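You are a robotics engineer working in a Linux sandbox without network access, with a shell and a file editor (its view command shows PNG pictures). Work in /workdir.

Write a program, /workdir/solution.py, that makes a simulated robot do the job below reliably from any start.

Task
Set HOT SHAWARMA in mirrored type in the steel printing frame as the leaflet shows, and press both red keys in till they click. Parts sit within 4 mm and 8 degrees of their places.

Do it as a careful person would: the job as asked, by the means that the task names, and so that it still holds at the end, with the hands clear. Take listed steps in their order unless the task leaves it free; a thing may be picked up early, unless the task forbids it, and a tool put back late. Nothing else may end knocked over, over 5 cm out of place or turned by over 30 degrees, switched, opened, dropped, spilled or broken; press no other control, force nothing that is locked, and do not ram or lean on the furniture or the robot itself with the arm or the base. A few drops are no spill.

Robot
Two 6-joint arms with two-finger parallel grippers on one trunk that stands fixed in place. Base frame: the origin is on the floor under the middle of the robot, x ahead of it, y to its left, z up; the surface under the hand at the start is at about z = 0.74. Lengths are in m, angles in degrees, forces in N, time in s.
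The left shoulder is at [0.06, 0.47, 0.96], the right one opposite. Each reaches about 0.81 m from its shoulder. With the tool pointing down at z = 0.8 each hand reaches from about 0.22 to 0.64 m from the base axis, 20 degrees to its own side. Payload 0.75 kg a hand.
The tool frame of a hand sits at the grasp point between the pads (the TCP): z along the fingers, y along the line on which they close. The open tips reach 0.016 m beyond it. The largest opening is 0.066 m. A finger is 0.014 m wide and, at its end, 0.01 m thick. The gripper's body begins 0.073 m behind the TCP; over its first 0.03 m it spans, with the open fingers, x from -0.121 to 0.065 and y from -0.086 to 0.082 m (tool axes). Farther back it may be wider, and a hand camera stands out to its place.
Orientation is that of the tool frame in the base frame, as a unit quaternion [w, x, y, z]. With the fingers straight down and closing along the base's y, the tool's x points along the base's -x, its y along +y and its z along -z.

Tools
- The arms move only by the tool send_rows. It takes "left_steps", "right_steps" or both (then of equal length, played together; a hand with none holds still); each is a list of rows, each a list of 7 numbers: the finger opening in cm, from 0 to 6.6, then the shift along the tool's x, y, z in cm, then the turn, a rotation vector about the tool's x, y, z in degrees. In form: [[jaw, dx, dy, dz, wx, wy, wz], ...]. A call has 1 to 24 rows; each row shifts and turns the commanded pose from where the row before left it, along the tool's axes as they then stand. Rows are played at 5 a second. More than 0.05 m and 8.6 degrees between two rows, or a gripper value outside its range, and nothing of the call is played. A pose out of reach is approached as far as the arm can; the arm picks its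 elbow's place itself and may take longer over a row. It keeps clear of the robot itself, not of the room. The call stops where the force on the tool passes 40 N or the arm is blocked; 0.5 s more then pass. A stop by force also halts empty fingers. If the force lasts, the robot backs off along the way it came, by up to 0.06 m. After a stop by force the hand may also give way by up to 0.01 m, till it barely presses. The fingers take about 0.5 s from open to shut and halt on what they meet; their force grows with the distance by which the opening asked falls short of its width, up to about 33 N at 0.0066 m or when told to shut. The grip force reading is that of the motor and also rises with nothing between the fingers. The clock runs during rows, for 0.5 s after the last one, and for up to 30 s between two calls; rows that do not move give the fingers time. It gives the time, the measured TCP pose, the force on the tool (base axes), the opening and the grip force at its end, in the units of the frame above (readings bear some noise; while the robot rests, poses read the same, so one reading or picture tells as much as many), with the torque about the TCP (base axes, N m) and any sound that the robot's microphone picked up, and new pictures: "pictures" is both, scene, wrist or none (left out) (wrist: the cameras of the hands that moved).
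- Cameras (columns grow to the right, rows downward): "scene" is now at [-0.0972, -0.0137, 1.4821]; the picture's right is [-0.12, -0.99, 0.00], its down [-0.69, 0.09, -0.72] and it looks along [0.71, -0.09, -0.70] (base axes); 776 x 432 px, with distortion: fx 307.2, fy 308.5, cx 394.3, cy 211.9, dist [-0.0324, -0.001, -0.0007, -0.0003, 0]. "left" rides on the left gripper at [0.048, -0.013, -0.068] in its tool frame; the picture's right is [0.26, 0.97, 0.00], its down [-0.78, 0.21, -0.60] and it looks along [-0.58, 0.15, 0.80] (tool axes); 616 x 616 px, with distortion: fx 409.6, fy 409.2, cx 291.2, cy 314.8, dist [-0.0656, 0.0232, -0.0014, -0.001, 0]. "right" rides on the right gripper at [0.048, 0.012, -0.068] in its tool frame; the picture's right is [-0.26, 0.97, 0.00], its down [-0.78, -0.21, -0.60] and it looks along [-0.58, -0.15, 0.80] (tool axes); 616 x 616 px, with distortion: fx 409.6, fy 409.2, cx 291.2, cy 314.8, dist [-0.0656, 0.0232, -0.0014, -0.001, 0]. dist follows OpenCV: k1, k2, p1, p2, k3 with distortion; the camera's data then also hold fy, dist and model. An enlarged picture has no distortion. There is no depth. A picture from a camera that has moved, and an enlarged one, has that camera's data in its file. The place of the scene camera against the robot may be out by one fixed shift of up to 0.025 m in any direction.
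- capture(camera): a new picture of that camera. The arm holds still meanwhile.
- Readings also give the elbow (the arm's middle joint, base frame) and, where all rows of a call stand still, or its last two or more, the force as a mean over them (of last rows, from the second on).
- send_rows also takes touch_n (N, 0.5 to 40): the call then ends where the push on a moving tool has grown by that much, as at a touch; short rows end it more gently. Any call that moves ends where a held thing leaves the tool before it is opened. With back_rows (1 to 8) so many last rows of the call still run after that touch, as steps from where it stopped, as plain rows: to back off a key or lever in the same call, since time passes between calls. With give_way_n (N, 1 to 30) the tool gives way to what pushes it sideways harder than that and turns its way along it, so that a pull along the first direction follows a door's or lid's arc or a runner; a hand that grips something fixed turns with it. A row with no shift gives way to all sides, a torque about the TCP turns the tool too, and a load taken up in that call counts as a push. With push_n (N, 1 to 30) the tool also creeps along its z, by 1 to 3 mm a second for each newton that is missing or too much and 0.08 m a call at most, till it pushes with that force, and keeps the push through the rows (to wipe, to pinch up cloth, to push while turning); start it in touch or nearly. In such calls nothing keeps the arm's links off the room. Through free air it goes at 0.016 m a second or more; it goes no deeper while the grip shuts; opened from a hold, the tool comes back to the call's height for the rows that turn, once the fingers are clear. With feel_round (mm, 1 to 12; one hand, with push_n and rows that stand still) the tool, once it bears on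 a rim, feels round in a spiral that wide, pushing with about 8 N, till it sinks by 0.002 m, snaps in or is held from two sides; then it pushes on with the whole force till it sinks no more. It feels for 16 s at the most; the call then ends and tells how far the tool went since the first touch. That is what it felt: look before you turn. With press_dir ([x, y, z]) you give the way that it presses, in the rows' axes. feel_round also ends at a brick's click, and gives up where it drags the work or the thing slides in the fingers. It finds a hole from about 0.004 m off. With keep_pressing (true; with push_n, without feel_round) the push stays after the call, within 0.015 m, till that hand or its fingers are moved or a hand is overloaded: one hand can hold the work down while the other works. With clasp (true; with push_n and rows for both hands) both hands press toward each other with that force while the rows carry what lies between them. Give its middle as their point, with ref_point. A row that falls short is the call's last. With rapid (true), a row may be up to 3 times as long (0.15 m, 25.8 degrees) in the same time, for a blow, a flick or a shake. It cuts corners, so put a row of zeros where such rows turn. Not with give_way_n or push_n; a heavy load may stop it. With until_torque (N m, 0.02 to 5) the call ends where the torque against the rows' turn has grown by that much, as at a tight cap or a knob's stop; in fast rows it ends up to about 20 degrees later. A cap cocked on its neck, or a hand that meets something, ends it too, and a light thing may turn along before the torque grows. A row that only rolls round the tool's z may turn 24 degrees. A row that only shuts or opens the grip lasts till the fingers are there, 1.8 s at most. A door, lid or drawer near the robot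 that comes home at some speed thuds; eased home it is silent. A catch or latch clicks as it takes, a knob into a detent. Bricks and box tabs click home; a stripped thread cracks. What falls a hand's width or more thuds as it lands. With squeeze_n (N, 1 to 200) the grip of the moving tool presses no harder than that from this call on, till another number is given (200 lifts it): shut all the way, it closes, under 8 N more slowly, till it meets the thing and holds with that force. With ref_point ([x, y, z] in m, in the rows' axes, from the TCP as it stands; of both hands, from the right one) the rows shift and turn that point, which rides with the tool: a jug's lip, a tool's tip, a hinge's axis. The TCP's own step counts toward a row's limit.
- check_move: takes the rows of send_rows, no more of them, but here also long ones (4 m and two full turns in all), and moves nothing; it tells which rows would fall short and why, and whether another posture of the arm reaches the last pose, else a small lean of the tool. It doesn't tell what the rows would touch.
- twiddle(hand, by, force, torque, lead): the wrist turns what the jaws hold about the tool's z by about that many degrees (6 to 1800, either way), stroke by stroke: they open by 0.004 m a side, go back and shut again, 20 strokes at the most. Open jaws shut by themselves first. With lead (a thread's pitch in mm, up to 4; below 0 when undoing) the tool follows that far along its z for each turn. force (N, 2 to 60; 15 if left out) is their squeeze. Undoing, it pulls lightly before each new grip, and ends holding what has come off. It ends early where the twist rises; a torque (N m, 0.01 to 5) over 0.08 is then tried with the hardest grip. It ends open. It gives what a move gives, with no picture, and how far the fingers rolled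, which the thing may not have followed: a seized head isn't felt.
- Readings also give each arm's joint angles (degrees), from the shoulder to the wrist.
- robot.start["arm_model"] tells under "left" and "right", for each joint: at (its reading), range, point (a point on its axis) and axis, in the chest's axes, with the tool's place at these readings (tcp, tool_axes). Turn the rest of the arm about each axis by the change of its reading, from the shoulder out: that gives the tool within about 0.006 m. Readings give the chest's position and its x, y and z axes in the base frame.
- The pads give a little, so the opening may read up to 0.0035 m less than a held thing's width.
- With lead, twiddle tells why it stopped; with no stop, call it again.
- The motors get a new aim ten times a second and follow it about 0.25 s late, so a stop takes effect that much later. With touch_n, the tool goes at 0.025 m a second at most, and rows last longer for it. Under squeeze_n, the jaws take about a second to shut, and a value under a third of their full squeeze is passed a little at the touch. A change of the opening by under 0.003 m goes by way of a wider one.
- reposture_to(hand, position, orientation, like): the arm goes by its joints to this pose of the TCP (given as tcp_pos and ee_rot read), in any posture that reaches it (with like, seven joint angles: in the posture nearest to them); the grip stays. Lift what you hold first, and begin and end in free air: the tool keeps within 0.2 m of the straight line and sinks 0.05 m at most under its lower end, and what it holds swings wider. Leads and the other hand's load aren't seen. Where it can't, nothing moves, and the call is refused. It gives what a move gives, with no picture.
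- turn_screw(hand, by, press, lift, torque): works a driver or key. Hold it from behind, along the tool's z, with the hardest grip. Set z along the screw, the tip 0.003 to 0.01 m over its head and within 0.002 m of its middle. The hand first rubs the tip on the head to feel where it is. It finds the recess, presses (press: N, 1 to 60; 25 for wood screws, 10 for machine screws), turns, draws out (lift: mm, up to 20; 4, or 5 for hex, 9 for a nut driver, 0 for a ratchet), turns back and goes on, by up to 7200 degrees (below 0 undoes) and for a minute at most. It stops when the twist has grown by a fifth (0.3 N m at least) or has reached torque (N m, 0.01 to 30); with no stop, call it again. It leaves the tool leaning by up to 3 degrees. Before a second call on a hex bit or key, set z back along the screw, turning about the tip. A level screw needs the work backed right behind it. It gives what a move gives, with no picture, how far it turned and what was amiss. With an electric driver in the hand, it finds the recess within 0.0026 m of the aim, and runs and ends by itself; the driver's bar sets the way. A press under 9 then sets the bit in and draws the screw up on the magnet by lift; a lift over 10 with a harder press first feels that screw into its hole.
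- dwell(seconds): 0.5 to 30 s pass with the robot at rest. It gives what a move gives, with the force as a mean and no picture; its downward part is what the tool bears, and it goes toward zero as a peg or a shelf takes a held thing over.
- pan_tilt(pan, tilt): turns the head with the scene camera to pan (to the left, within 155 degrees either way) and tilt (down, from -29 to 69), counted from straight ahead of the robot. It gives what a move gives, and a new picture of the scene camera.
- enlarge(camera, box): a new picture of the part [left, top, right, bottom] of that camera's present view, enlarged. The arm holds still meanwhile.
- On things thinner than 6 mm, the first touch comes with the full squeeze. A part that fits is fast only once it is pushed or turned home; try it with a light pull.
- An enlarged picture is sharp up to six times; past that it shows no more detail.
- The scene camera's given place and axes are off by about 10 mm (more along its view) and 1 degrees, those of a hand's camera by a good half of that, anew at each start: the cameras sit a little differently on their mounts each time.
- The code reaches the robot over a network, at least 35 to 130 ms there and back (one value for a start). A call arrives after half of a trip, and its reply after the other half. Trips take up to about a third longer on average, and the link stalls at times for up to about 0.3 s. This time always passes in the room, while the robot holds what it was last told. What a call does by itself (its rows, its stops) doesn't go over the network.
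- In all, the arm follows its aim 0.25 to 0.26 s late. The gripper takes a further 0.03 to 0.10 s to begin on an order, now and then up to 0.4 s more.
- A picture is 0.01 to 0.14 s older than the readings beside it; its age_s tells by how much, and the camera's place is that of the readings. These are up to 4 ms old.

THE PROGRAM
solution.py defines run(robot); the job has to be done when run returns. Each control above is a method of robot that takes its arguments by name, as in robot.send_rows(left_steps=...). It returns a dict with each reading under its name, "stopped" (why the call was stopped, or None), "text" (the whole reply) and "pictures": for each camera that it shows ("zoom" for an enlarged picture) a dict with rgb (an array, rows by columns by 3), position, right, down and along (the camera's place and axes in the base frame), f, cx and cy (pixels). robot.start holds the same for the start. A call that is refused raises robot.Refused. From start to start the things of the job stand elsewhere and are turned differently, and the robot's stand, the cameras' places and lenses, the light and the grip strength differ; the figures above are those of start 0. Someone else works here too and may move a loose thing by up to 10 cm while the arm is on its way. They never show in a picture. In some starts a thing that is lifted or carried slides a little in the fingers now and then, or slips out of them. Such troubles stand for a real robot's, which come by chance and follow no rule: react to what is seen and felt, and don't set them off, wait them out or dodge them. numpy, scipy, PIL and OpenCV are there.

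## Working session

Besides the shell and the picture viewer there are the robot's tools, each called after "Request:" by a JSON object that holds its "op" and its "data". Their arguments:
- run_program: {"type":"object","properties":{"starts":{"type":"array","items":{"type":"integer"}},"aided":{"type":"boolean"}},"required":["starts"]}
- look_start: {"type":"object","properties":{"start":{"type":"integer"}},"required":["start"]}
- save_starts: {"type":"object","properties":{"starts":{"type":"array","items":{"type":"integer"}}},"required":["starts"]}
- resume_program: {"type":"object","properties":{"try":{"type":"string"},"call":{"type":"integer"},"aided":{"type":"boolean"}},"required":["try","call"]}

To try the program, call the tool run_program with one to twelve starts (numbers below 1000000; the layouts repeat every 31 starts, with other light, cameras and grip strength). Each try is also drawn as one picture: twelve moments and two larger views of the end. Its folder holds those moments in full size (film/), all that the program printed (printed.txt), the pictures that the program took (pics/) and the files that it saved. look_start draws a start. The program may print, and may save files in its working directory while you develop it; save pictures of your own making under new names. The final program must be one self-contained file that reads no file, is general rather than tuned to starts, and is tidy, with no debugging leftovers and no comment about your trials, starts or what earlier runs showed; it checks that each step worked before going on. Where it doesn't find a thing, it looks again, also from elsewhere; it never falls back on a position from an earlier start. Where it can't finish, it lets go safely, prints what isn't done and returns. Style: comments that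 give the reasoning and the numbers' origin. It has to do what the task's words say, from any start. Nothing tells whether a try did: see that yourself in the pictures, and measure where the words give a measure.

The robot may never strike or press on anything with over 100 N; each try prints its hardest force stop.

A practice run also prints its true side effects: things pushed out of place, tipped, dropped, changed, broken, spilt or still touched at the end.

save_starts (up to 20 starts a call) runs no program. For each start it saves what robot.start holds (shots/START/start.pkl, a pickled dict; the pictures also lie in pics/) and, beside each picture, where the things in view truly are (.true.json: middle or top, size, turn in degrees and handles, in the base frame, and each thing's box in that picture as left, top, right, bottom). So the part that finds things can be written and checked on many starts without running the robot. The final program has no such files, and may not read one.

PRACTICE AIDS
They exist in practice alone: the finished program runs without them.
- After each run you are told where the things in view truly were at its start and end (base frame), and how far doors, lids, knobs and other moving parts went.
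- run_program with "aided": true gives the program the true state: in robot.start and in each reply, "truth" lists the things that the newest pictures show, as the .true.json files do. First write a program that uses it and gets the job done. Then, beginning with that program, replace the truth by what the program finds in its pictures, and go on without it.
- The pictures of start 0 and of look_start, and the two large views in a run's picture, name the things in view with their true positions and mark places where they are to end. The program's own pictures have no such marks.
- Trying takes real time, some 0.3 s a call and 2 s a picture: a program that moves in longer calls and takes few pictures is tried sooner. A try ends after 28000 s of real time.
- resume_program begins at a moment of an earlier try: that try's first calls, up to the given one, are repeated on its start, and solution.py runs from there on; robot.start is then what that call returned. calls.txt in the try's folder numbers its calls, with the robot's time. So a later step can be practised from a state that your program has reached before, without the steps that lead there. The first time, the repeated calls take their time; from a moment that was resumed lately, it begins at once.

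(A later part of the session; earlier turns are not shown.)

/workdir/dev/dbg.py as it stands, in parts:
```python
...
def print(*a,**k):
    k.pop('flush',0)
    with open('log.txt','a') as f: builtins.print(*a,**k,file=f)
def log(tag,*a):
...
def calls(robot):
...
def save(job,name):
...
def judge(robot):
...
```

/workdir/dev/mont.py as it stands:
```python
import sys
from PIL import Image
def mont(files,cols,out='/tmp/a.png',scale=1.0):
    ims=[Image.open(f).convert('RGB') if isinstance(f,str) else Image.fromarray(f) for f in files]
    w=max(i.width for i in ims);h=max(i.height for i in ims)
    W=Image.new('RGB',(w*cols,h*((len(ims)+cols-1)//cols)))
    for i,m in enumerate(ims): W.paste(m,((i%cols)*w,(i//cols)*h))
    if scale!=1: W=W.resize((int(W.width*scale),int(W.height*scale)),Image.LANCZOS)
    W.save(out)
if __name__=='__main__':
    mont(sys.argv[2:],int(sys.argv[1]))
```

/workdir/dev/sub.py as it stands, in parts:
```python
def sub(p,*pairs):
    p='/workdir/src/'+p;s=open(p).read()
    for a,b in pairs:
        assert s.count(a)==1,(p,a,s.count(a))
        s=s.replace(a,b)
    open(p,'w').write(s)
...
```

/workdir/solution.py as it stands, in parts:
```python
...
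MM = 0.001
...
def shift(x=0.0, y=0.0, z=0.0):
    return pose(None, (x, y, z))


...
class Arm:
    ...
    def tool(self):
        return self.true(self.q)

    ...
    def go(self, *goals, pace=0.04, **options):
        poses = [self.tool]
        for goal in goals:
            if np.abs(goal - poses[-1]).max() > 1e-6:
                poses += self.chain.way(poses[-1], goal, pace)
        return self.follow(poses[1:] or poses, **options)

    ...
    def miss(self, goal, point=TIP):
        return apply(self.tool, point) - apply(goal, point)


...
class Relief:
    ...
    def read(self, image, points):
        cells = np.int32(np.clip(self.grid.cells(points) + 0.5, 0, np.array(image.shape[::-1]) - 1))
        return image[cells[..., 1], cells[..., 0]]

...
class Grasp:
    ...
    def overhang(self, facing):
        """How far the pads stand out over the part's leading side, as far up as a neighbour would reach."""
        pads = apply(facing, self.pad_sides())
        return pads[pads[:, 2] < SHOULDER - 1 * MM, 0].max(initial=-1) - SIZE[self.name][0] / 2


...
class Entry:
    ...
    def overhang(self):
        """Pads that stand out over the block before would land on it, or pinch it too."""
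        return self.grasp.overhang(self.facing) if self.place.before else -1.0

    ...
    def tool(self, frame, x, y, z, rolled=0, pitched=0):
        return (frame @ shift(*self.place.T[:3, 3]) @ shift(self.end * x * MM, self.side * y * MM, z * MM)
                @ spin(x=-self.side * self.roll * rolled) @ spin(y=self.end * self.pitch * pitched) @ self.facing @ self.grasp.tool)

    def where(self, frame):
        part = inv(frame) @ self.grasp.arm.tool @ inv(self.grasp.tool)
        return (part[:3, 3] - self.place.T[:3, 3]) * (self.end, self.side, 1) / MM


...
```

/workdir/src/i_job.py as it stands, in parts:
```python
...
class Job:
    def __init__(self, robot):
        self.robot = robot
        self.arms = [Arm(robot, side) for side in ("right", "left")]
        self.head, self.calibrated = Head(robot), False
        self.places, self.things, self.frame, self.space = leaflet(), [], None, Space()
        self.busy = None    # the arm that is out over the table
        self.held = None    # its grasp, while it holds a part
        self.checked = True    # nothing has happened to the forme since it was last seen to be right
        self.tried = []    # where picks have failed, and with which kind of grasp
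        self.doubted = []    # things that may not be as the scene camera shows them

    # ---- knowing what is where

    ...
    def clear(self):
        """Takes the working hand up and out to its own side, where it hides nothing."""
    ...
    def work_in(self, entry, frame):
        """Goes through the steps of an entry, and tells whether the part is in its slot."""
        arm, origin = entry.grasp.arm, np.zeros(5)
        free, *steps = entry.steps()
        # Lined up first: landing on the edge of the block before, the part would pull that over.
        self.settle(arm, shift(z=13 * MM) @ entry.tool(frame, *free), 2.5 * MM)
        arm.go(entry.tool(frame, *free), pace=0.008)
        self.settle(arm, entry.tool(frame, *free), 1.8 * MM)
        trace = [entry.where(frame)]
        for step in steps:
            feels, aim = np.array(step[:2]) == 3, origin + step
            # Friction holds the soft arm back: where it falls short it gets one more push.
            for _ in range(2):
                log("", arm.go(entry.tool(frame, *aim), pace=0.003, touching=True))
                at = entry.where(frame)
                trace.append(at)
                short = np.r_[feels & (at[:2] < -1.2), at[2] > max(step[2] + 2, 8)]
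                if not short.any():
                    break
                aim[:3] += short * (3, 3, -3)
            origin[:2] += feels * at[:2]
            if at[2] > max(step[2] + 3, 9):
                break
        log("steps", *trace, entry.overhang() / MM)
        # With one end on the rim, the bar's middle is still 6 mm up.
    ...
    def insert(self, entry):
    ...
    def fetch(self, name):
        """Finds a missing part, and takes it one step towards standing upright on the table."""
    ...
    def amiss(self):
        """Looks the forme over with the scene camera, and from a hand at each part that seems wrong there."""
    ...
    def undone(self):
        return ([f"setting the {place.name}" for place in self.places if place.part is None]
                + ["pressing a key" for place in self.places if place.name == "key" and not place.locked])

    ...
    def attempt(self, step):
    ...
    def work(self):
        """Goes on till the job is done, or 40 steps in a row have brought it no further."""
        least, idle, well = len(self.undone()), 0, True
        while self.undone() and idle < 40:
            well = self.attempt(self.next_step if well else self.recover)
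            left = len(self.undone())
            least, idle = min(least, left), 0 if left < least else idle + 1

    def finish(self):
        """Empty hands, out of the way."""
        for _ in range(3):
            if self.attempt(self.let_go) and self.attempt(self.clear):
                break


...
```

```bash
cd /workdir; sed -n 291,530p src/i_job.py; cat dev/mk.sh dev/dbg.py dev/drop.py dev/x12.py
```

```text
                at = entry.where(frame)
                trace.append(at)
                short = np.r_[feels & (at[:2] < -1.2), at[2] > max(step[2] + 2, 8)]
                if not short.any():
                    break
                aim[:3] += short * (3, 3, -3)
            origin[:2] += feels * at[:2]
            if at[2] > max(step[2] + 3, 9):
                break
        log("steps", *trace, entry.overhang() / MM)
        # With one end on the rim, the bar's middle is still 6 mm up.
        seated = at[2] <= (4.5 if entry.place.name == "bar" else 9)
        if not seated:
            # Off the walls first, or it would drag its neighbour up.
            arm.go(shift(z=1 * MM) @ entry.tool(frame, *(at - (1, 1, 0)), *step[3:]), shift(z=0.02) @ arm.tool, pace=0.005)
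        return seated

    def insert(self, entry):
        place, arm, clicks = entry.place, self.held.arm, self.held.arm.clicks
        for _ in range(5):
            frame = self.hover(arm, shift(z=13 * MM) @ entry.tool(np.eye(4), *entry.steps()[0]))
            if entry.last_height() > 8 or entry.overhang() > 0.5 * MM:
                raise Trouble(f"the {place.name} has slid too far in the fingers")
            if self.work_in(entry, frame):
                break
        else:
            raise Trouble(f"the {place.name} does not go into its place")
        along = entry.end * entry.where(frame)[0] * MM
        self.release()
        place.part = shift(along) @ shift(*place.T[:3, 3]) @ entry.facing
        if place.name == "key":
            place.locked = arm.clicks > clicks
        else:
            view = arm.look()
            seen = self.frame_pose(view)
            # A block that does not close up tells of one before it that has fallen over.
            self.checked = self.sits(place, view, frame if seen is None else seen) and abs(place.gap()) < 3 * MM
        # The whole forme is looked over before each key goes in, and before they are pressed.
        self.checked &= all(place.part is None for place in self.places[-3:])

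    def sits(self, place, view, frame):
        """Whether the picture shows the part down in its place; notes where along the line it is."""
        starts = [frame @ shift(x * MM) @ place.part for x in (0, -2, 2, -5)]
        T, fit = fit_near(view, model(place.name, face=True), starts, spread([2, 0.5, 1.5], 1.5))
        off = twist_of(inv(place.part) @ inv(frame) @ T)
        log("placed", view, model(place.name, True), T, fit, frame @ shift(*place.T[:3, 3]) @ pose(place.part[:3, :3]))
        if fit.good(0.5) and place.name != "bar":
            place.part = place.part @ shift(off[0])
        return fit.good(0.5) and abs(off[2]) < 2.5 * MM

    def press(self, place):
        """Presses a key with the closed fingertips, which keep 4.5 mm off the type, as that is 3 mm higher."""
        relief, options = self.relief(), []
        for arm, quarter, tilt in itertools.product(self.arms, range(4), range(0, 21, 5)):
            top = place.T @ shift(2.5 * MM - (PAD_HALF, PAD_THICK)[quarter % 2], 0, SIZE["key"][2] + PAD_HALF * np.sin(tilt * DEG) / 2)
            hand = top @ spin(z=quarter * np.pi / 2) @ hand_pose((0, 0, 0), 0, (0, -tilt * DEG, 0)) @ shift(*-TIP)
            cost = (tilt / 10) ** 2 + 0.3 * (arm is not self.busy) + 0.5 * (quarter % 2) + 3 * place.failed.count((arm, quarter))
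            options.append((cost + strain(arm, self.frame.T @ hand) + crowding(relief, self.frame.T @ hand), arm, quarter, hand))
        _, arm, quarter, hand = min(options, key=lambda o: o[0])
        place.failed.append((arm, quarter))
        arm.opening = 25 * MM
        T, clicks = self.hover(arm, shift(z=0.04) @ hand) @ hand, arm.clicks
        arm.opening = 0
        arm.go(shift(z=7 * MM) @ T, pace=0.008)
        self.settle(arm, shift(z=7 * MM) @ T, 1.2 * MM)
        # The arm yields by about 1 mm for each newton, and a key clicks at 3 to 10 N.
        for depth in (-1, 2, 5, 9, 14):
            reply = arm.go(shift(z=-depth * MM) @ T, pace=0.003, touching=True)
            log("press", arm.side, quarter, depth, arm.miss(T) / MM, arm.force, reply)
            if arm.clicks > clicks or arm.force[2] > 20:
                break
        high = arm.miss(T)[2]
        arm.go(shift(z=0.03) @ T, pace=0.01)
        place.locked = arm.clicks > clicks
        if not place.locked:
            if high > 5 * MM:    # it has not gone down into its slot, and has to be set again
                place.part = None
            raise Trouble("a key does not click")

    def nudge(self, thing):
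        """Drags a part that no grasp can take 25 mm towards free room, with the closed fingertips on its top."""
        relief, arm = self.relief(thing), self.nearest_arm(thing.middle)
        core = apply(thing.T, box_corners(*corners(thing.name, -2 * MM)[[0, -1]], 5) + 2 * MM * UP)
        top = np.r_[thing.middle[:2], apply(thing.T, corners(thing.name))[:, 2].max()]
        options, whims = [], np.random.default_rng().random(8) * 3    # so that a second try differs from the first
        for way, twist, tilt in itertools.product(range(8), range(-90, 91, 45), (0, 15, 30, 45)):
            move = (self.frame.T @ spin(z=way * np.pi / 4))[:3, 0] * 25 * MM
            out = np.r_[top[:2] - arm.chain.shoulder[:2], 0] / np.linalg.norm(top[:2] - arm.chain.shoulder[:2])
            T = hand_pose(top + PAD_HALF * np.sin(tilt * DEG) * UP, np.arctan2(out[1], out[0]) + twist * DEG,
                          np.cross(out, UP) * tilt * DEG) @ shift(*-TIP)
            cost = sum(50 * np.mean(relief.headroom(core + move * share, 0) < 0) for share in (0.3, 0.6, 1, 1.4))
            cost += 40 * np.linalg.norm(top + move - MIDDLE) + tilt / 15 + whims[way]
            options.append((cost + sum(strain(arm, P) + crowding(relief, P, 1 * MM) for P in (T, shift(*move) @ T)), T, move))
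        cost, T, move = min(options, key=lambda o: o[0])
        if cost == np.inf:
            raise Trouble(f"no hand can get at the {thing.name}")
        log("nudge", thing.name, cost, move / MM)
        self.tried = []
        arm.opening = 0
        self.travel(arm, shift(z=0.025) @ T)
        self.settle(arm, shift(z=8 * MM) @ T, 1.5 * MM)
        arm.go(shift(z=-3 * MM) @ T, shift(*move - 3 * MM * UP) @ T, pace=0.004, touching=True)
        arm.go(shift(z=0.03) @ arm.tool, pace=0.01)
        self.recover()

    # ---- deciding

    def fetch(self, name):
        """Finds a missing part, and takes it one step towards standing upright on the table."""
        thing = self.seek(name)
        self.things.append(thing)
        if self.is_loose(thing):
            thing.T = flat(thing.T)
            return
        relief = self.relief(thing)
        firsts = picks(Grasp.righting(self.arms, thing), thing, relief, self.tried)
        cost, grasp, T = best_rest(firsts, dict.fromkeys(firsts, 0), MIDDLE, relief)
        log("fetch", name, cost, grasp and (grasp.kind, grasp.tilt / DEG, T[:3, 3] / MM, T[:3, 2]))
        if cost > 70:
            return self.nudge(thing)
        self.pick(thing, grasp)
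        self.set_down(T)
        self.recover()

    def advance(self, place):
        """One move towards filling a place: straight into it, or to a spot where the part can be gripped better."""
        things = [thing for thing in self.things if thing.name == place.name]
        relief, options = self.relief(), []
        entries = {g: best_entry(g, place, self.frame.T, relief) for g in Grasp.for_frame(self.arms, place.name)}
        for thing in things:
            options += [(cost + entries[g][0] + 0.3 * (g.arm is not self.busy), thing, g, entries[g][1])
                        for g, cost in picks(entries, thing, self.relief(thing), self.tried).items()]
        for thing in things if min([o[0] for o in options], default=np.inf) > 9 else ():
            relief = self.relief(thing)
            firsts = picks(Grasp.any_way(self.arms, place.name), thing, relief, self.tried)
            cost, grasp, T = best_rest(firsts, {g: more + g.cost for g, (more, _) in entries.items()}, thing.at, relief)
            options.append((cost + 8, thing, grasp, T))
        cost, thing, grasp, goal = min(options, key=lambda o: o[0])
        if cost > 60:
            return self.nudge(thing)
        log("plan", place.name, cost, str(grasp.kind[:2]), float(grasp.kind[2]), grasp.kind[3], grasp.tilt / DEG, grasp.roll / DEG, goal.cost if isinstance(goal, Entry) else goal[:2, 3] / MM)
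        self.pick(thing, grasp)
        if isinstance(goal, Entry):
            self.insert(goal)
        else:
            self.set_down(goal)

    def let_go(self):
        """Frees the working hand, wherever it was stopped; a part that is still held is set down."""
        arm = self.busy
        if self.held and arm.width < self.held.width - 4 * MM:
            self.held = None
        if self.held:
            T = best_rest({self.held: 0}, {self.held: 0}, self.frame.at, self.relief())[2]
            if T is None:
                raise Trouble(f"there is no room to set the {self.held.name} down")
            self.doubted.append(Thing(self.held.name, T))
            self.set_down(T)
        elif arm and arm.tool[2, 3] < TABLE + 0.07:
            arm.grip(min(max(arm.width + 7 * MM, arm.opening), WIDEST))
            arm.go(shift(z=0.03) @ arm.tool)
            log("after trouble", arm.look())

    def recover(self):
        self.checked = False
        self.let_go()
        self.survey()

    def amiss(self):
        """Looks the forme over with the scene camera, and from a hand at each part that seems wrong there."""
        def wrong(places, view):
            frame = self.frame_pose(view)
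            return [place for place in places if not self.sits(place, view, self.frame.T if frame is None else frame)]

        self.clear()
        filled = [place for place in self.places if place.part is not None and place.name != "key"]
        for place in wrong(filled[1:] or filled, self.head.look(self.frame.at[:2] - 0.11, self.frame.at[:2] + 0.11)):
            at = (self.frame.T @ place.T)[:3, 3]
            yield from wrong([place], self.peer(self.nearest_arm(at), at, height=0.09))

    def inspect(self):
        """A line with a fault in it is taken out from its end, a part at a time; a locked one is left alone."""
        for place in self.amiss():
            if not any(other.locked for other in place.line):
                last = [place, *(other for other in place.line if other.part is not None)][-1]
                log("vacate", place.name, last.name)
                last.part = None
                return self.fetch(last.name)
        self.checked = True

    def undone(self):
        return ([f"setting the {place.name}" for place in self.places if place.part is None]
                + ["pressing a key" for place in self.places if place.name == "key" and not place.locked])

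    def next_step(self):
        empty = [place for place in self.places if place.part is None]
        if not self.calibrated:
            self.calibrate()
        elif self.missing():
            self.fetch(self.missing()[0])
        elif not self.checked:
            self.inspect()
        elif empty:
            self.advance(empty[0])
        else:
            self.press(next(place for place in self.places if place.name == "key" and not place.locked))

    def attempt(self, step):
        try:
            step()
            return True
        except (Trouble, self.robot.Refused) as trouble:
            print("Trouble:", trouble)
            log("TROUBLE", self.busy and self.busy.tool[:3, 3] / MM)
            return False

    def work(self):
        """Goes on till the job is done, or 40 steps in a row have brought it no further."""
        least, idle, well = len(self.undone()), 0, True
        while self.undone() and idle < 40:
            well = self.attempt(self.next_step if well else self.recover)
            left = len(self.undone())
            least, idle = min(least, left), 0 if left < least else idle + 1

    def finish(self):
        """Empty hands, out of the way."""
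        for _ in range(3):
            if self.attempt(self.let_go) and self.attempt(self.clear):
                break


def run(robot):
    job = Job(robot)
    job.work()
    job.finish()
    print("Not done: " + ", ".join(job.undone()) if job.undone() else "The forme is set and both keys have clicked.")
#!/bin/bash
# builds solution.py from src, plus an optional experiment file and saved state
cd /workdir; cat src/*.py > solution.py
if [ -n "$1" ]; then cat dev/dbg.py >> solution.py
 if [ -n "$2" ]; then echo "BLOB='$(base64 -w0 $2)'" >> solution.py; fi
 cat $1 >> solution.py; fi
python3 -c "import ast;ast.parse(open('solution.py').read())"


import pickle,time,re
np.set_printoptions(suppress=True,linewidth=200,precision=1)
U=np.r_[[MM]*3,[DEG]*3]
PICS=[0]
def _draw(im,view,name,T,col):
    E=(model(name) if isinstance(name,str) else name)(inv(T)[:3,3]);Q=apply(T,E[:,:3]);u=view.project(Q[Q[:,2]>.015]);u=u[view.inside(u)]
    for x in u: im[int(round(x[1])),int(round(x[0]))]=col
import builtins,io
def print(*a,**k):
    k.pop('flush',0)
    with open('log.txt','a') as f: builtins.print(*a,**k,file=f)
def log(tag,*a):
    out=[]
    if tag=='stray':
        PICS[0]+=1;ims=[]
        pickle.dump((a[2],a[3],[(t.name,t.T) for t in a[4]],np.packbits(a[5].solid),[(cv2.imencode('.png',v.rgb)[1],v.T,v.f,v.centre,v.dist,np.packbits(v.hidden)) for v in a[0]]),open('s%03d.pkl'%PICS[0],'wb'))
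        for v in a[0]:
            im=v.rgb.copy()
            if a[1]: _draw(im,v,a[1].name,inv(v.T)@a[1].T,(0,255,255))
            ims.append(cv2.copyMakeBorder(im,0,776-im.shape[0],0,776-im.shape[1],0)[:616])
        cv2.imwrite('s%03d.jpg'%PICS[0],np.hstack([ims[0]]+[i[:,:616] for i in ims[1:]])[...,::-1],[1,92]);print('stray #%d'%PICS[0],bool(a[1]));return
    if a and isinstance(a[0],View):
        v=a[0]
        if not hasattr(v,'n'): PICS[0]+=1;v.n=PICS[0];v.im=v.rgb.copy()
        out.append('#%d'%v.n)
        if len(a)>=5:
            name,T,fit,T0=a[1:5];_draw(v.im,v,name,inv(v.T)@T,(0,255,255));name=name if isinstance(name,str) else name.__closure__[1].cell_contents if hasattr(name,'__closure__') else 'f';pickle.dump((tag,name,T,T0,fit.share,v.T,v.given,np.packbits(v.hidden),v.n),open('fits.pkl','ab'))
            out+=[name,'%.2f/%d'%(fit.share,fit.count),twist_of(inv(T0)@T)/U];a=a[5:]
        else: a=a[1:]
        cv2.imwrite('v%03d.jpg'%v.n,v.im[...,::-1],[1,92])
    for x in a:
        if isinstance(x,dict):
            m=[l for l in x['text'].split('\n') if re.search('sound|heard|click|thud|short',l,re.I)]
            if m: out.append(m)
        elif x is not None: out.append('%.1f'%x if isinstance(x,float) else x)
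    if tag or out: print(tag,*out,flush=True)
def calls(robot):
    class W:
        n=0
        def __getattr__(s,k):
            x=getattr(robot,k)
            if k in('start','Refused'): return x
            def f(**kw):
                W.n+=1;return x(**kw)
            return f
    return W()
def save(job,name):
    r=job.robot
    for o in (job,job.head,*job.arms): o.robot=None
    w=job.head.whole;job.head.whole=None
    def enc(o): return o
    d=dict(arms=[(a.errors,a.seat,a.lead,a.q,a.opening,a.width,a.chain.__dict__) for a in job.arms],head=job.head.errors,things=[(t.name,t.T) for t in job.things],frame=job.frame.T,solid=np.packbits(job.space.solid),tall=np.packbits(job.space.tall),parts=[p.part for p in job.places],busy=job.busy and job.busy.side,whole=dict(rgb=w.rgb[:,:,:]*0+100,f=w.f[0],fy=w.f[1],cx=w.centre[0],cy=w.centre[1],dist=w.dist,right=w.given[:3,0],down=w.given[:3,1],along=w.given[:3,2],position=w.given[:3,3]))
    import zlib
    open(name+'.st','wb').write(zlib.compress(pickle.dumps(d)))
    job.head.whole=w
    for o in (job,job.head,*job.arms): o.robot=r
    print('saved',name,'call',type(r).n)
def restore(robot,blob):
    import zlib,base64
    d=pickle.loads(zlib.decompress(base64.b64decode(blob)))
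    job=Job.__new__(Job);job.robot=robot;job.arms=[]
    for side,(e,seat,lead,q,o,w,ch) in zip(('right','left'),d['arms']):
        a=Arm.__new__(Arm);a.robot,a.side,a.errors,a.seat,a.lead,a.q,a.opening,a.width=robot,side,e,seat,lead,q,o,w
        a.clicks=0;a.chain=Chain.__new__(Chain);a.chain.__dict__.update(dict(lengths=np.array([.3062,.3]),lowest=8.78*DEG));a.chain.__dict__.update(ch);job.arms.append(a)
    job.head=Head.__new__(Head);job.head.robot=robot;job.head.errors=d['head'];job.head.whole=View(d['whole'])
    job.places=leaflet()
    for p,x in zip(job.places,d['parts']): p.part=x
    job.things=[Thing(*t) for t in d['things']];job.frame=Thing('frame',d['frame']);job.space=Space()
    for k in('solid','tall'):
        x=getattr(job.space,k);x[:]=np.unpackbits(d[k])[:x.size].reshape(x.shape)
    job.calibrated=job.checked=True;job.tried=[];job.doubted=[];job.held=None;job.busy=next((a for a in job.arms if a.side==d['busy']),None)
    return job

def tname(n):
    if n.startswith('letter'): return n.split()[1].upper()
    return {'steel printing frame':'frame','yellow spacing bar':'bar','spit picture block':'spit','red locking key':'key'}.get(n)
def judge(robot):
    r=robot.capture(camera='scene');t=r.get('truth')
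    if not t: return
    t=t['things'] if isinstance(t,dict) else t
    P=[(tname(x['name']),shift(*x['centre'])@spin(z=x['yaw']*DEG)) for x in t]
    F=next(T for n,T in P if n=='frame')@shift(z=-.009);out=[]
    for p in leaflet():
        c=[inv(p.T)@inv(F)@T for n,T in P if n==p.name]
        if not c: out.append(p.name+' unseen');continue
        T=min(c,key=lambda T:np.linalg.norm(T[:2,3]));d=T[:3,3]/MM-(0,0,{'bar':6,'key':10}.get(p.name,12));a=wrap(yaw_of(T),np.pi if p.name in SAME_BOTH_WAYS else 2*np.pi)/DEG
        if abs(d).max()>2 or abs(a)>3: out.append('%s %s %.0f'%(p.name,d.round(1),a))
    print('JUDGE',out)

def dropping(job,seed,which):
    """lets the part go at a random moment of its first carry"""
    rng=np.random.default_rng(seed);send=Arm.send;S=dict(done=set(),wait=None)
    def s(arm,rows,**o):
        k=sum(p.part is not None for p in job.places)
        if job.held and k in which and k not in S['done'] and sys._getframe(1).f_code.co_name=='follow':
            if S['wait'] is None: S['wait']=rng.integers(0,2)
            if S['wait']==0:
                S['done'].add(k);S['wait']=None;rows=np.array(rows);i=rng.integers(len(rows)//3,len(rows))
                before=arm.aim(arm.q,arm.lead);rows=rows[:i+3];rows[i:,0]=min(6.6,job.held.width*100+1.2);send(arm,rows,**o);send(arm,[[0]*7])
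                for r in rows: before=before@from_twist(np.r_[r[1:4]/100,r[4:]*DEG])
                q=arm.chain.inverse(before,arm.q);arm.lead=q-arm.q+arm.DROOP*arm.chain.forward(arm.q)[2]
                print('DROP',job.held.name,arm.tool[:3,3]/MM);raise Trouble('the held thing left the tool')
            S['wait']-=1
        return send(arm,rows,**o)
    Arm.send=s
import sys
def run(robot):
    robot=calls(robot);t=time.time();seed=int(abs(robot.start['left_tcp_pos'][0])*1e4)
    job=Job(robot);job.attempt(job.calibrate);save(job,'cal')
    dropping(job,seed,set(np.random.default_rng(seed).choice(16,6,replace=False)))
    job.work();job.finish();builtins.print('FAILED' if job.undone() else 'DONE',job.undone());save(job,'end')
    judge(robot)
```

```bash
cd /workdir; cat dev/sub.py; cat dev/x8.py; python3 - <<'E'
import sys; sys.path.insert(0,'dev')
from sub import *
sub('src/i_job.py',
('''        trace = [entry.where(frame)]
''','''        log("+", entry.where(frame))
'''),
('''                log("", arm.go(entry.tool(frame, *aim), pace=0.003, touching=True))
                at = entry.where(frame)
                trace.append(at)
''','''                arm.go(entry.tool(frame, *aim), pace=0.003, touching=True)
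                at = entry.where(frame)
                log("+", at)
'''),
('''log("steps", *trace, entry.overhang() / MM)''','''log("steps", entry.overhang() / MM)'''),
('''            reply = arm.go(shift(z=-depth * MM) @ T, pace=0.003, touching=True)
            log("press", arm.side, quarter, depth, arm.miss(T) / MM, arm.force, reply)
''','''            arm.go(shift(z=-depth * MM) @ T, pace=0.003, touching=True)
            log("press", arm.side, quarter, depth, arm.miss(T) / MM, arm.force, arm.clicks)
'''),
('''        place.locked = arm.clicks > clicks
        if not place.locked:
''','''        place.locked = arm.clicks > clicks
        self.checked = bool(self.undone())    # the finished forme gets a last look
        if not place.locked:
'''),
('''        self.doubted = []    # things that may not be as the scene camera shows them
''','''        self.doubted = []    # things that may not be as the scene camera shows them
        self.faults = []    # what was seen to be wrong in a line that is locked already
'''),
('''        for place in self.amiss():
            if not any(other.locked for other in place.line):
                last = [place, *(other for other in place.line if other.part is not None)][-1]
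                log("vacate", place.name, last.name)
                last.part = None
                return self.fetch(last.name)
        self.checked = True
''','''        self.faults = []
        for place in self.amiss():
            if not any(other.locked for other in place.line):
                last = [place, *(other for other in place.line if other.part is not None)][-1]
                log("vacate", place.name, last.name)
                last.part = None
                return self.fetch(last.name)
            self.faults.append(f"seating the {place.name}")
        self.checked = True
'''),
('''        while self.undone() and idle < 40:''','''        while (self.undone() or not self.checked) and idle < 40:'''),
('''    print("Not done: " + ", ".join(job.undone()) if job.undone() else "The forme is set and both keys have clicked.")''',
'''    left = job.undone() + job.faults
    print("Not done: " + ", ".join(left) if left else "The forme is set and both keys have clicked.")'''),
)
sub('dev/dbg.py',('''    out=[]
    if tag=='stray':''','''    out=[]
    if tag=='+': TRACE.append(a[0]);return
    if tag=='steps': a=(*TRACE,*a);TRACE.clear()
    if tag=='stray':'''),('PICS=[0]','PICS=[0];TRACE=[]'),("job.doubted=[];","job.doubted=[];job.faults=[];"))
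E
cat > dev/mk.sh <<'E'
#!/bin/bash
# builds solution.py from src: plain (log lines stripped), or with an experiment file and saved state
cd /workdir
if [ -n "$1" ]; then cat src/*.py dev/dbg.py > solution.py
 if [ -n "$2" ]; then echo "BLOB='$(base64 -w0 $2)'" >> solution.py; fi
 cat $1 >> solution.py
else cat src/*.py | grep -vE '^\s*log\(' > solution.py; fi
python3 -c "import ast;ast.parse(open('solution.py').read())"
E
dev/mk.sh; grep -n "log(" solution.py; wc solution.py
```

```text
def sub(p,*pairs):
    p='/workdir/src/'+p;s=open(p).read()
    for a,b in pairs:
        assert s.count(a)==1,(p,a,s.count(a))
        s=s.replace(a,b)
    open(p,'w').write(s)
def cut(p,a,b,new):
    p='/workdir/src/'+p;s=open(p).read();i=s.index(a);j=s.index(b,i) if b else len(s)
    open(p,'w').write(s[:i]+new+s[j:])
def run(robot):
    robot=calls(robot);t=time.time()
    job=Job(robot);job.attempt(job.calibrate);save(job,'cal')
    job.work();job.finish();builtins.print('FAILED' if job.undone() else 'DONE',job.undone());save(job,'end')
    log('amiss',[p.name for p in job.amiss()]);print('time',time.time()-t)
    judge(robot)
315:        r, g, b = cv2.split(np.log(self.smooth()))
400:    profile = (np.log(colours) * MIX[channel][:, None]).sum(-1)
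970:    light = np.log(view.light(3))
  1974  13563 101291 solution.pyTraceback (most recent call last):
  File "<stdin>", line 3, in <module>
  File "/workdir/dev/sub.py", line 2, in sub
    p='/workdir/src/'+p;s=open(p).read()
                          ~~~~^^^
FileNotFoundError: [Errno 2] No such file or directory: '/workdir/src/src/i_job.py'
```

```bash
cd /workdir; ls runs/025_start39 | head -30; grep -n "key" runs/025_start39/log.txt | cut -c1-200
```

```text
cal.st
calls.txt
end.st
film
film.png
fits.pkl
log.txt
pics
printed.txt
s017.jpg
s017.pkl
s046.jpg
s046.pkl
s051.jpg
s051.pkl
s056.jpg
s056.pkl
s101.jpg
s101.pkl
solution.py
v001.jpg
v002.jpg
v003.jpg
v004.jpg
v005.jpg
v006.jpg
v007.jpg
v008.jpg
v009.jpg
v010.jpg
234:plan key 1.9 ('left', 2) -1.0 0 0.0 0.0 0.0
235:pick #96 key 0.97/76 [-0.8  0.5 -1.   0.1  0.   0.7]
236:held #97 key 0.97/39 [ 1.2 -0.2  0.3 -0.   0.   0.1]
253:plan key 4.4 ('right', 0) 1.0 0 15.0 0.0 1.1
254:pick #99 key 1.00/76 [ 0.1  1.1 -1.   0.   0.1 -1.2]
255:DROP key [309.8  11.3 811. ]
260:locate key [426.4 -41.6 747. ] [-1.7 -9.8  0.5] 1075 1009 4
262:fetch key 3.7 (('right', 2, np.float64(0.0), 0, np.float64(0.0)), -29.999999999999996, array([430. ,  27.4, 741.8]), array([-0. ,  0.3,  1. ]))
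263:pick #102 key 0.75/76 [ 0.9  0.1 -0.4  0.6 -1.6  1.3]
264:held #103 key 0.86/35 [ 0.9  0.   0.4 -0.1  0.1 -0.3]
282:plan key 1.4 ('left', 2) -1.0 0 5.0 0.0 0.1
283:pick #107 key 0.96/76 [-0.7  0.9 -0.3 -0.   0.  -0.2]
285:held #108 key 1.00/40 [ 1.4 -0.1  0.  -0.1 -0.3 -0. ]
324:JUDGE ['key [-2.8 -0.8  0. ] 0', 'key [-2.8 46.4  0. ] 0']
```

```bash
cd /workdir; python3 - <<'E'
import sys; sys.path.insert(0,'dev')
from sub import *
sub('i_job.py',
('''        trace = [entry.where(frame)]
''','''        log("+", entry.where(frame))
'''),
('''                log("", arm.go(entry.tool(frame, *aim), pace=0.003, touching=True))
                at = entry.where(frame)
                trace.append(at)
''','''                arm.go(entry.tool(frame, *aim), pace=0.003, touching=True)
                at = entry.where(frame)
                log("+", at)
'''),
('''log("steps", *trace, entry.overhang() / MM)''','''log("steps", entry.overhang() / MM)'''),
('''            reply = arm.go(shift(z=-depth * MM) @ T, pace=0.003, touching=True)
            log("press", arm.side, quarter, depth, arm.miss(T) / MM, arm.force, reply)
''','''            arm.go(shift(z=-depth * MM) @ T, pace=0.003, touching=True)
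            log("press", arm.side, quarter, depth, arm.miss(T) / MM, arm.force, arm.clicks)
'''),
('''        place.locked = arm.clicks > clicks
        if not place.locked:
''','''        place.locked = arm.clicks > clicks
        self.checked = bool(self.undone())    # the finished forme gets a last look
        if not place.locked:
'''),
('''        self.doubted = []    # things that may not be as the scene camera shows them
''','''        self.doubted = []    # things that may not be as the scene camera shows them
        self.faults = []    # what was seen to be wrong in a line that is locked already
'''),
('''        for place in self.amiss():
            if not any(other.locked for other in place.line):
                last = [place, *(other for other in place.line if other.part is not None)][-1]
                log("vacate", place.name, last.name)
                last.part = None
                return self.fetch(last.name)
        self.checked = True
''','''        self.faults = []
        for place in self.amiss():
            if not any(other.locked for other in place.line):
                last = [place, *(other for other in place.line if other.part is not None)][-1]
                log("vacate", place.name, last.name)
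                last.part = None
                return self.fetch(last.name)
            self.faults.append(f"seating the {place.name}")
        self.checked = True
'''),
('''        while self.undone() and idle < 40:''','''        while (self.undone() or not self.checked) and idle < 40:'''),
('''    print("Not done: " + ", ".join(job.undone()) if job.undone() else "The forme is set and both keys have clicked.")''',
'''    left = job.undone() + job.faults
    print("Not done: " + ", ".join(left) if left else "The forme is set and both keys have clicked.")'''),
)
sub('../dev/dbg.py',('''    out=[]
    if tag=='stray':''','''    out=[]
    if tag=='+': TRACE.append(a[0]);return
    if tag=='steps': a=(*TRACE,*a);TRACE.clear()
    if tag=='stray':'''),('PICS=[0]','PICS=[0];TRACE=[]'),("job.doubted=[];","job.doubted=[];job.faults=[];"))
E
dev/mk.sh; grep -n "log(" solution.py; wc solution.py; python3 dev/mont.py 3 runs/025_start39/v096.jpg runs/025_start39/v102.jpg runs/025_start39/v107.jpg
```

```text
315:        r, g, b = cv2.split(np.log(self.smooth()))
400:    profile = (np.log(colours) * MIX[channel][:, None]).sum(-1)
970:    light = np.log(view.light(3))
  1978  13603 101589 solution.py
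```

View /tmp/a.png

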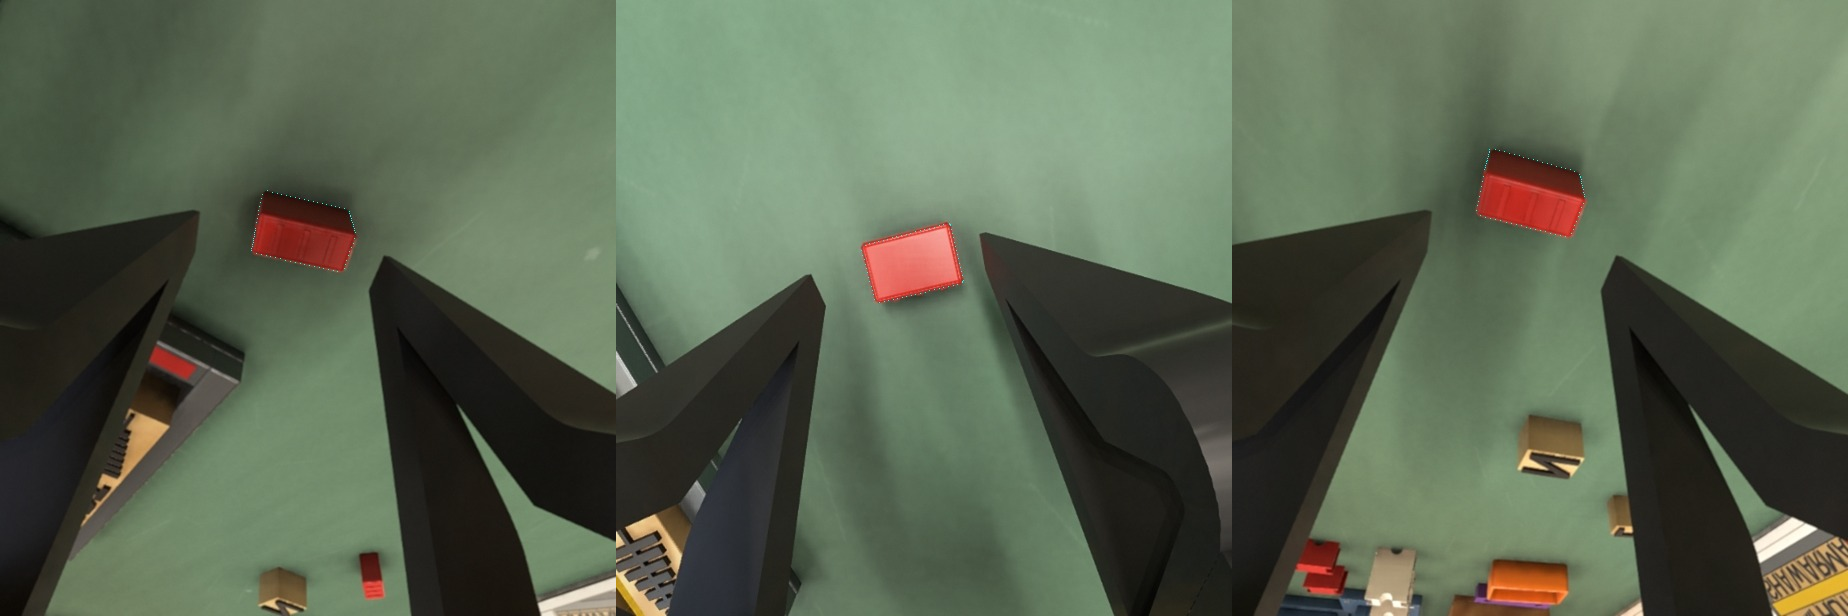

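```bash
cd /workdir; cat > dev/x8.py <<'E'
def run(robot):
    robot=calls(robot);t=time.time()
    job=Job(robot);job.attempt(job.calibrate);save(job,'cal')
    job.work();job.finish();builtins.print('FAILED' if job.undone() else 'DONE',job.undone(),job.faults);save(job,'end')
    print('time',time.time()-t)
    judge(robot)
E
dev/mk.sh dev/x8.py
```

```text
(no output)
```

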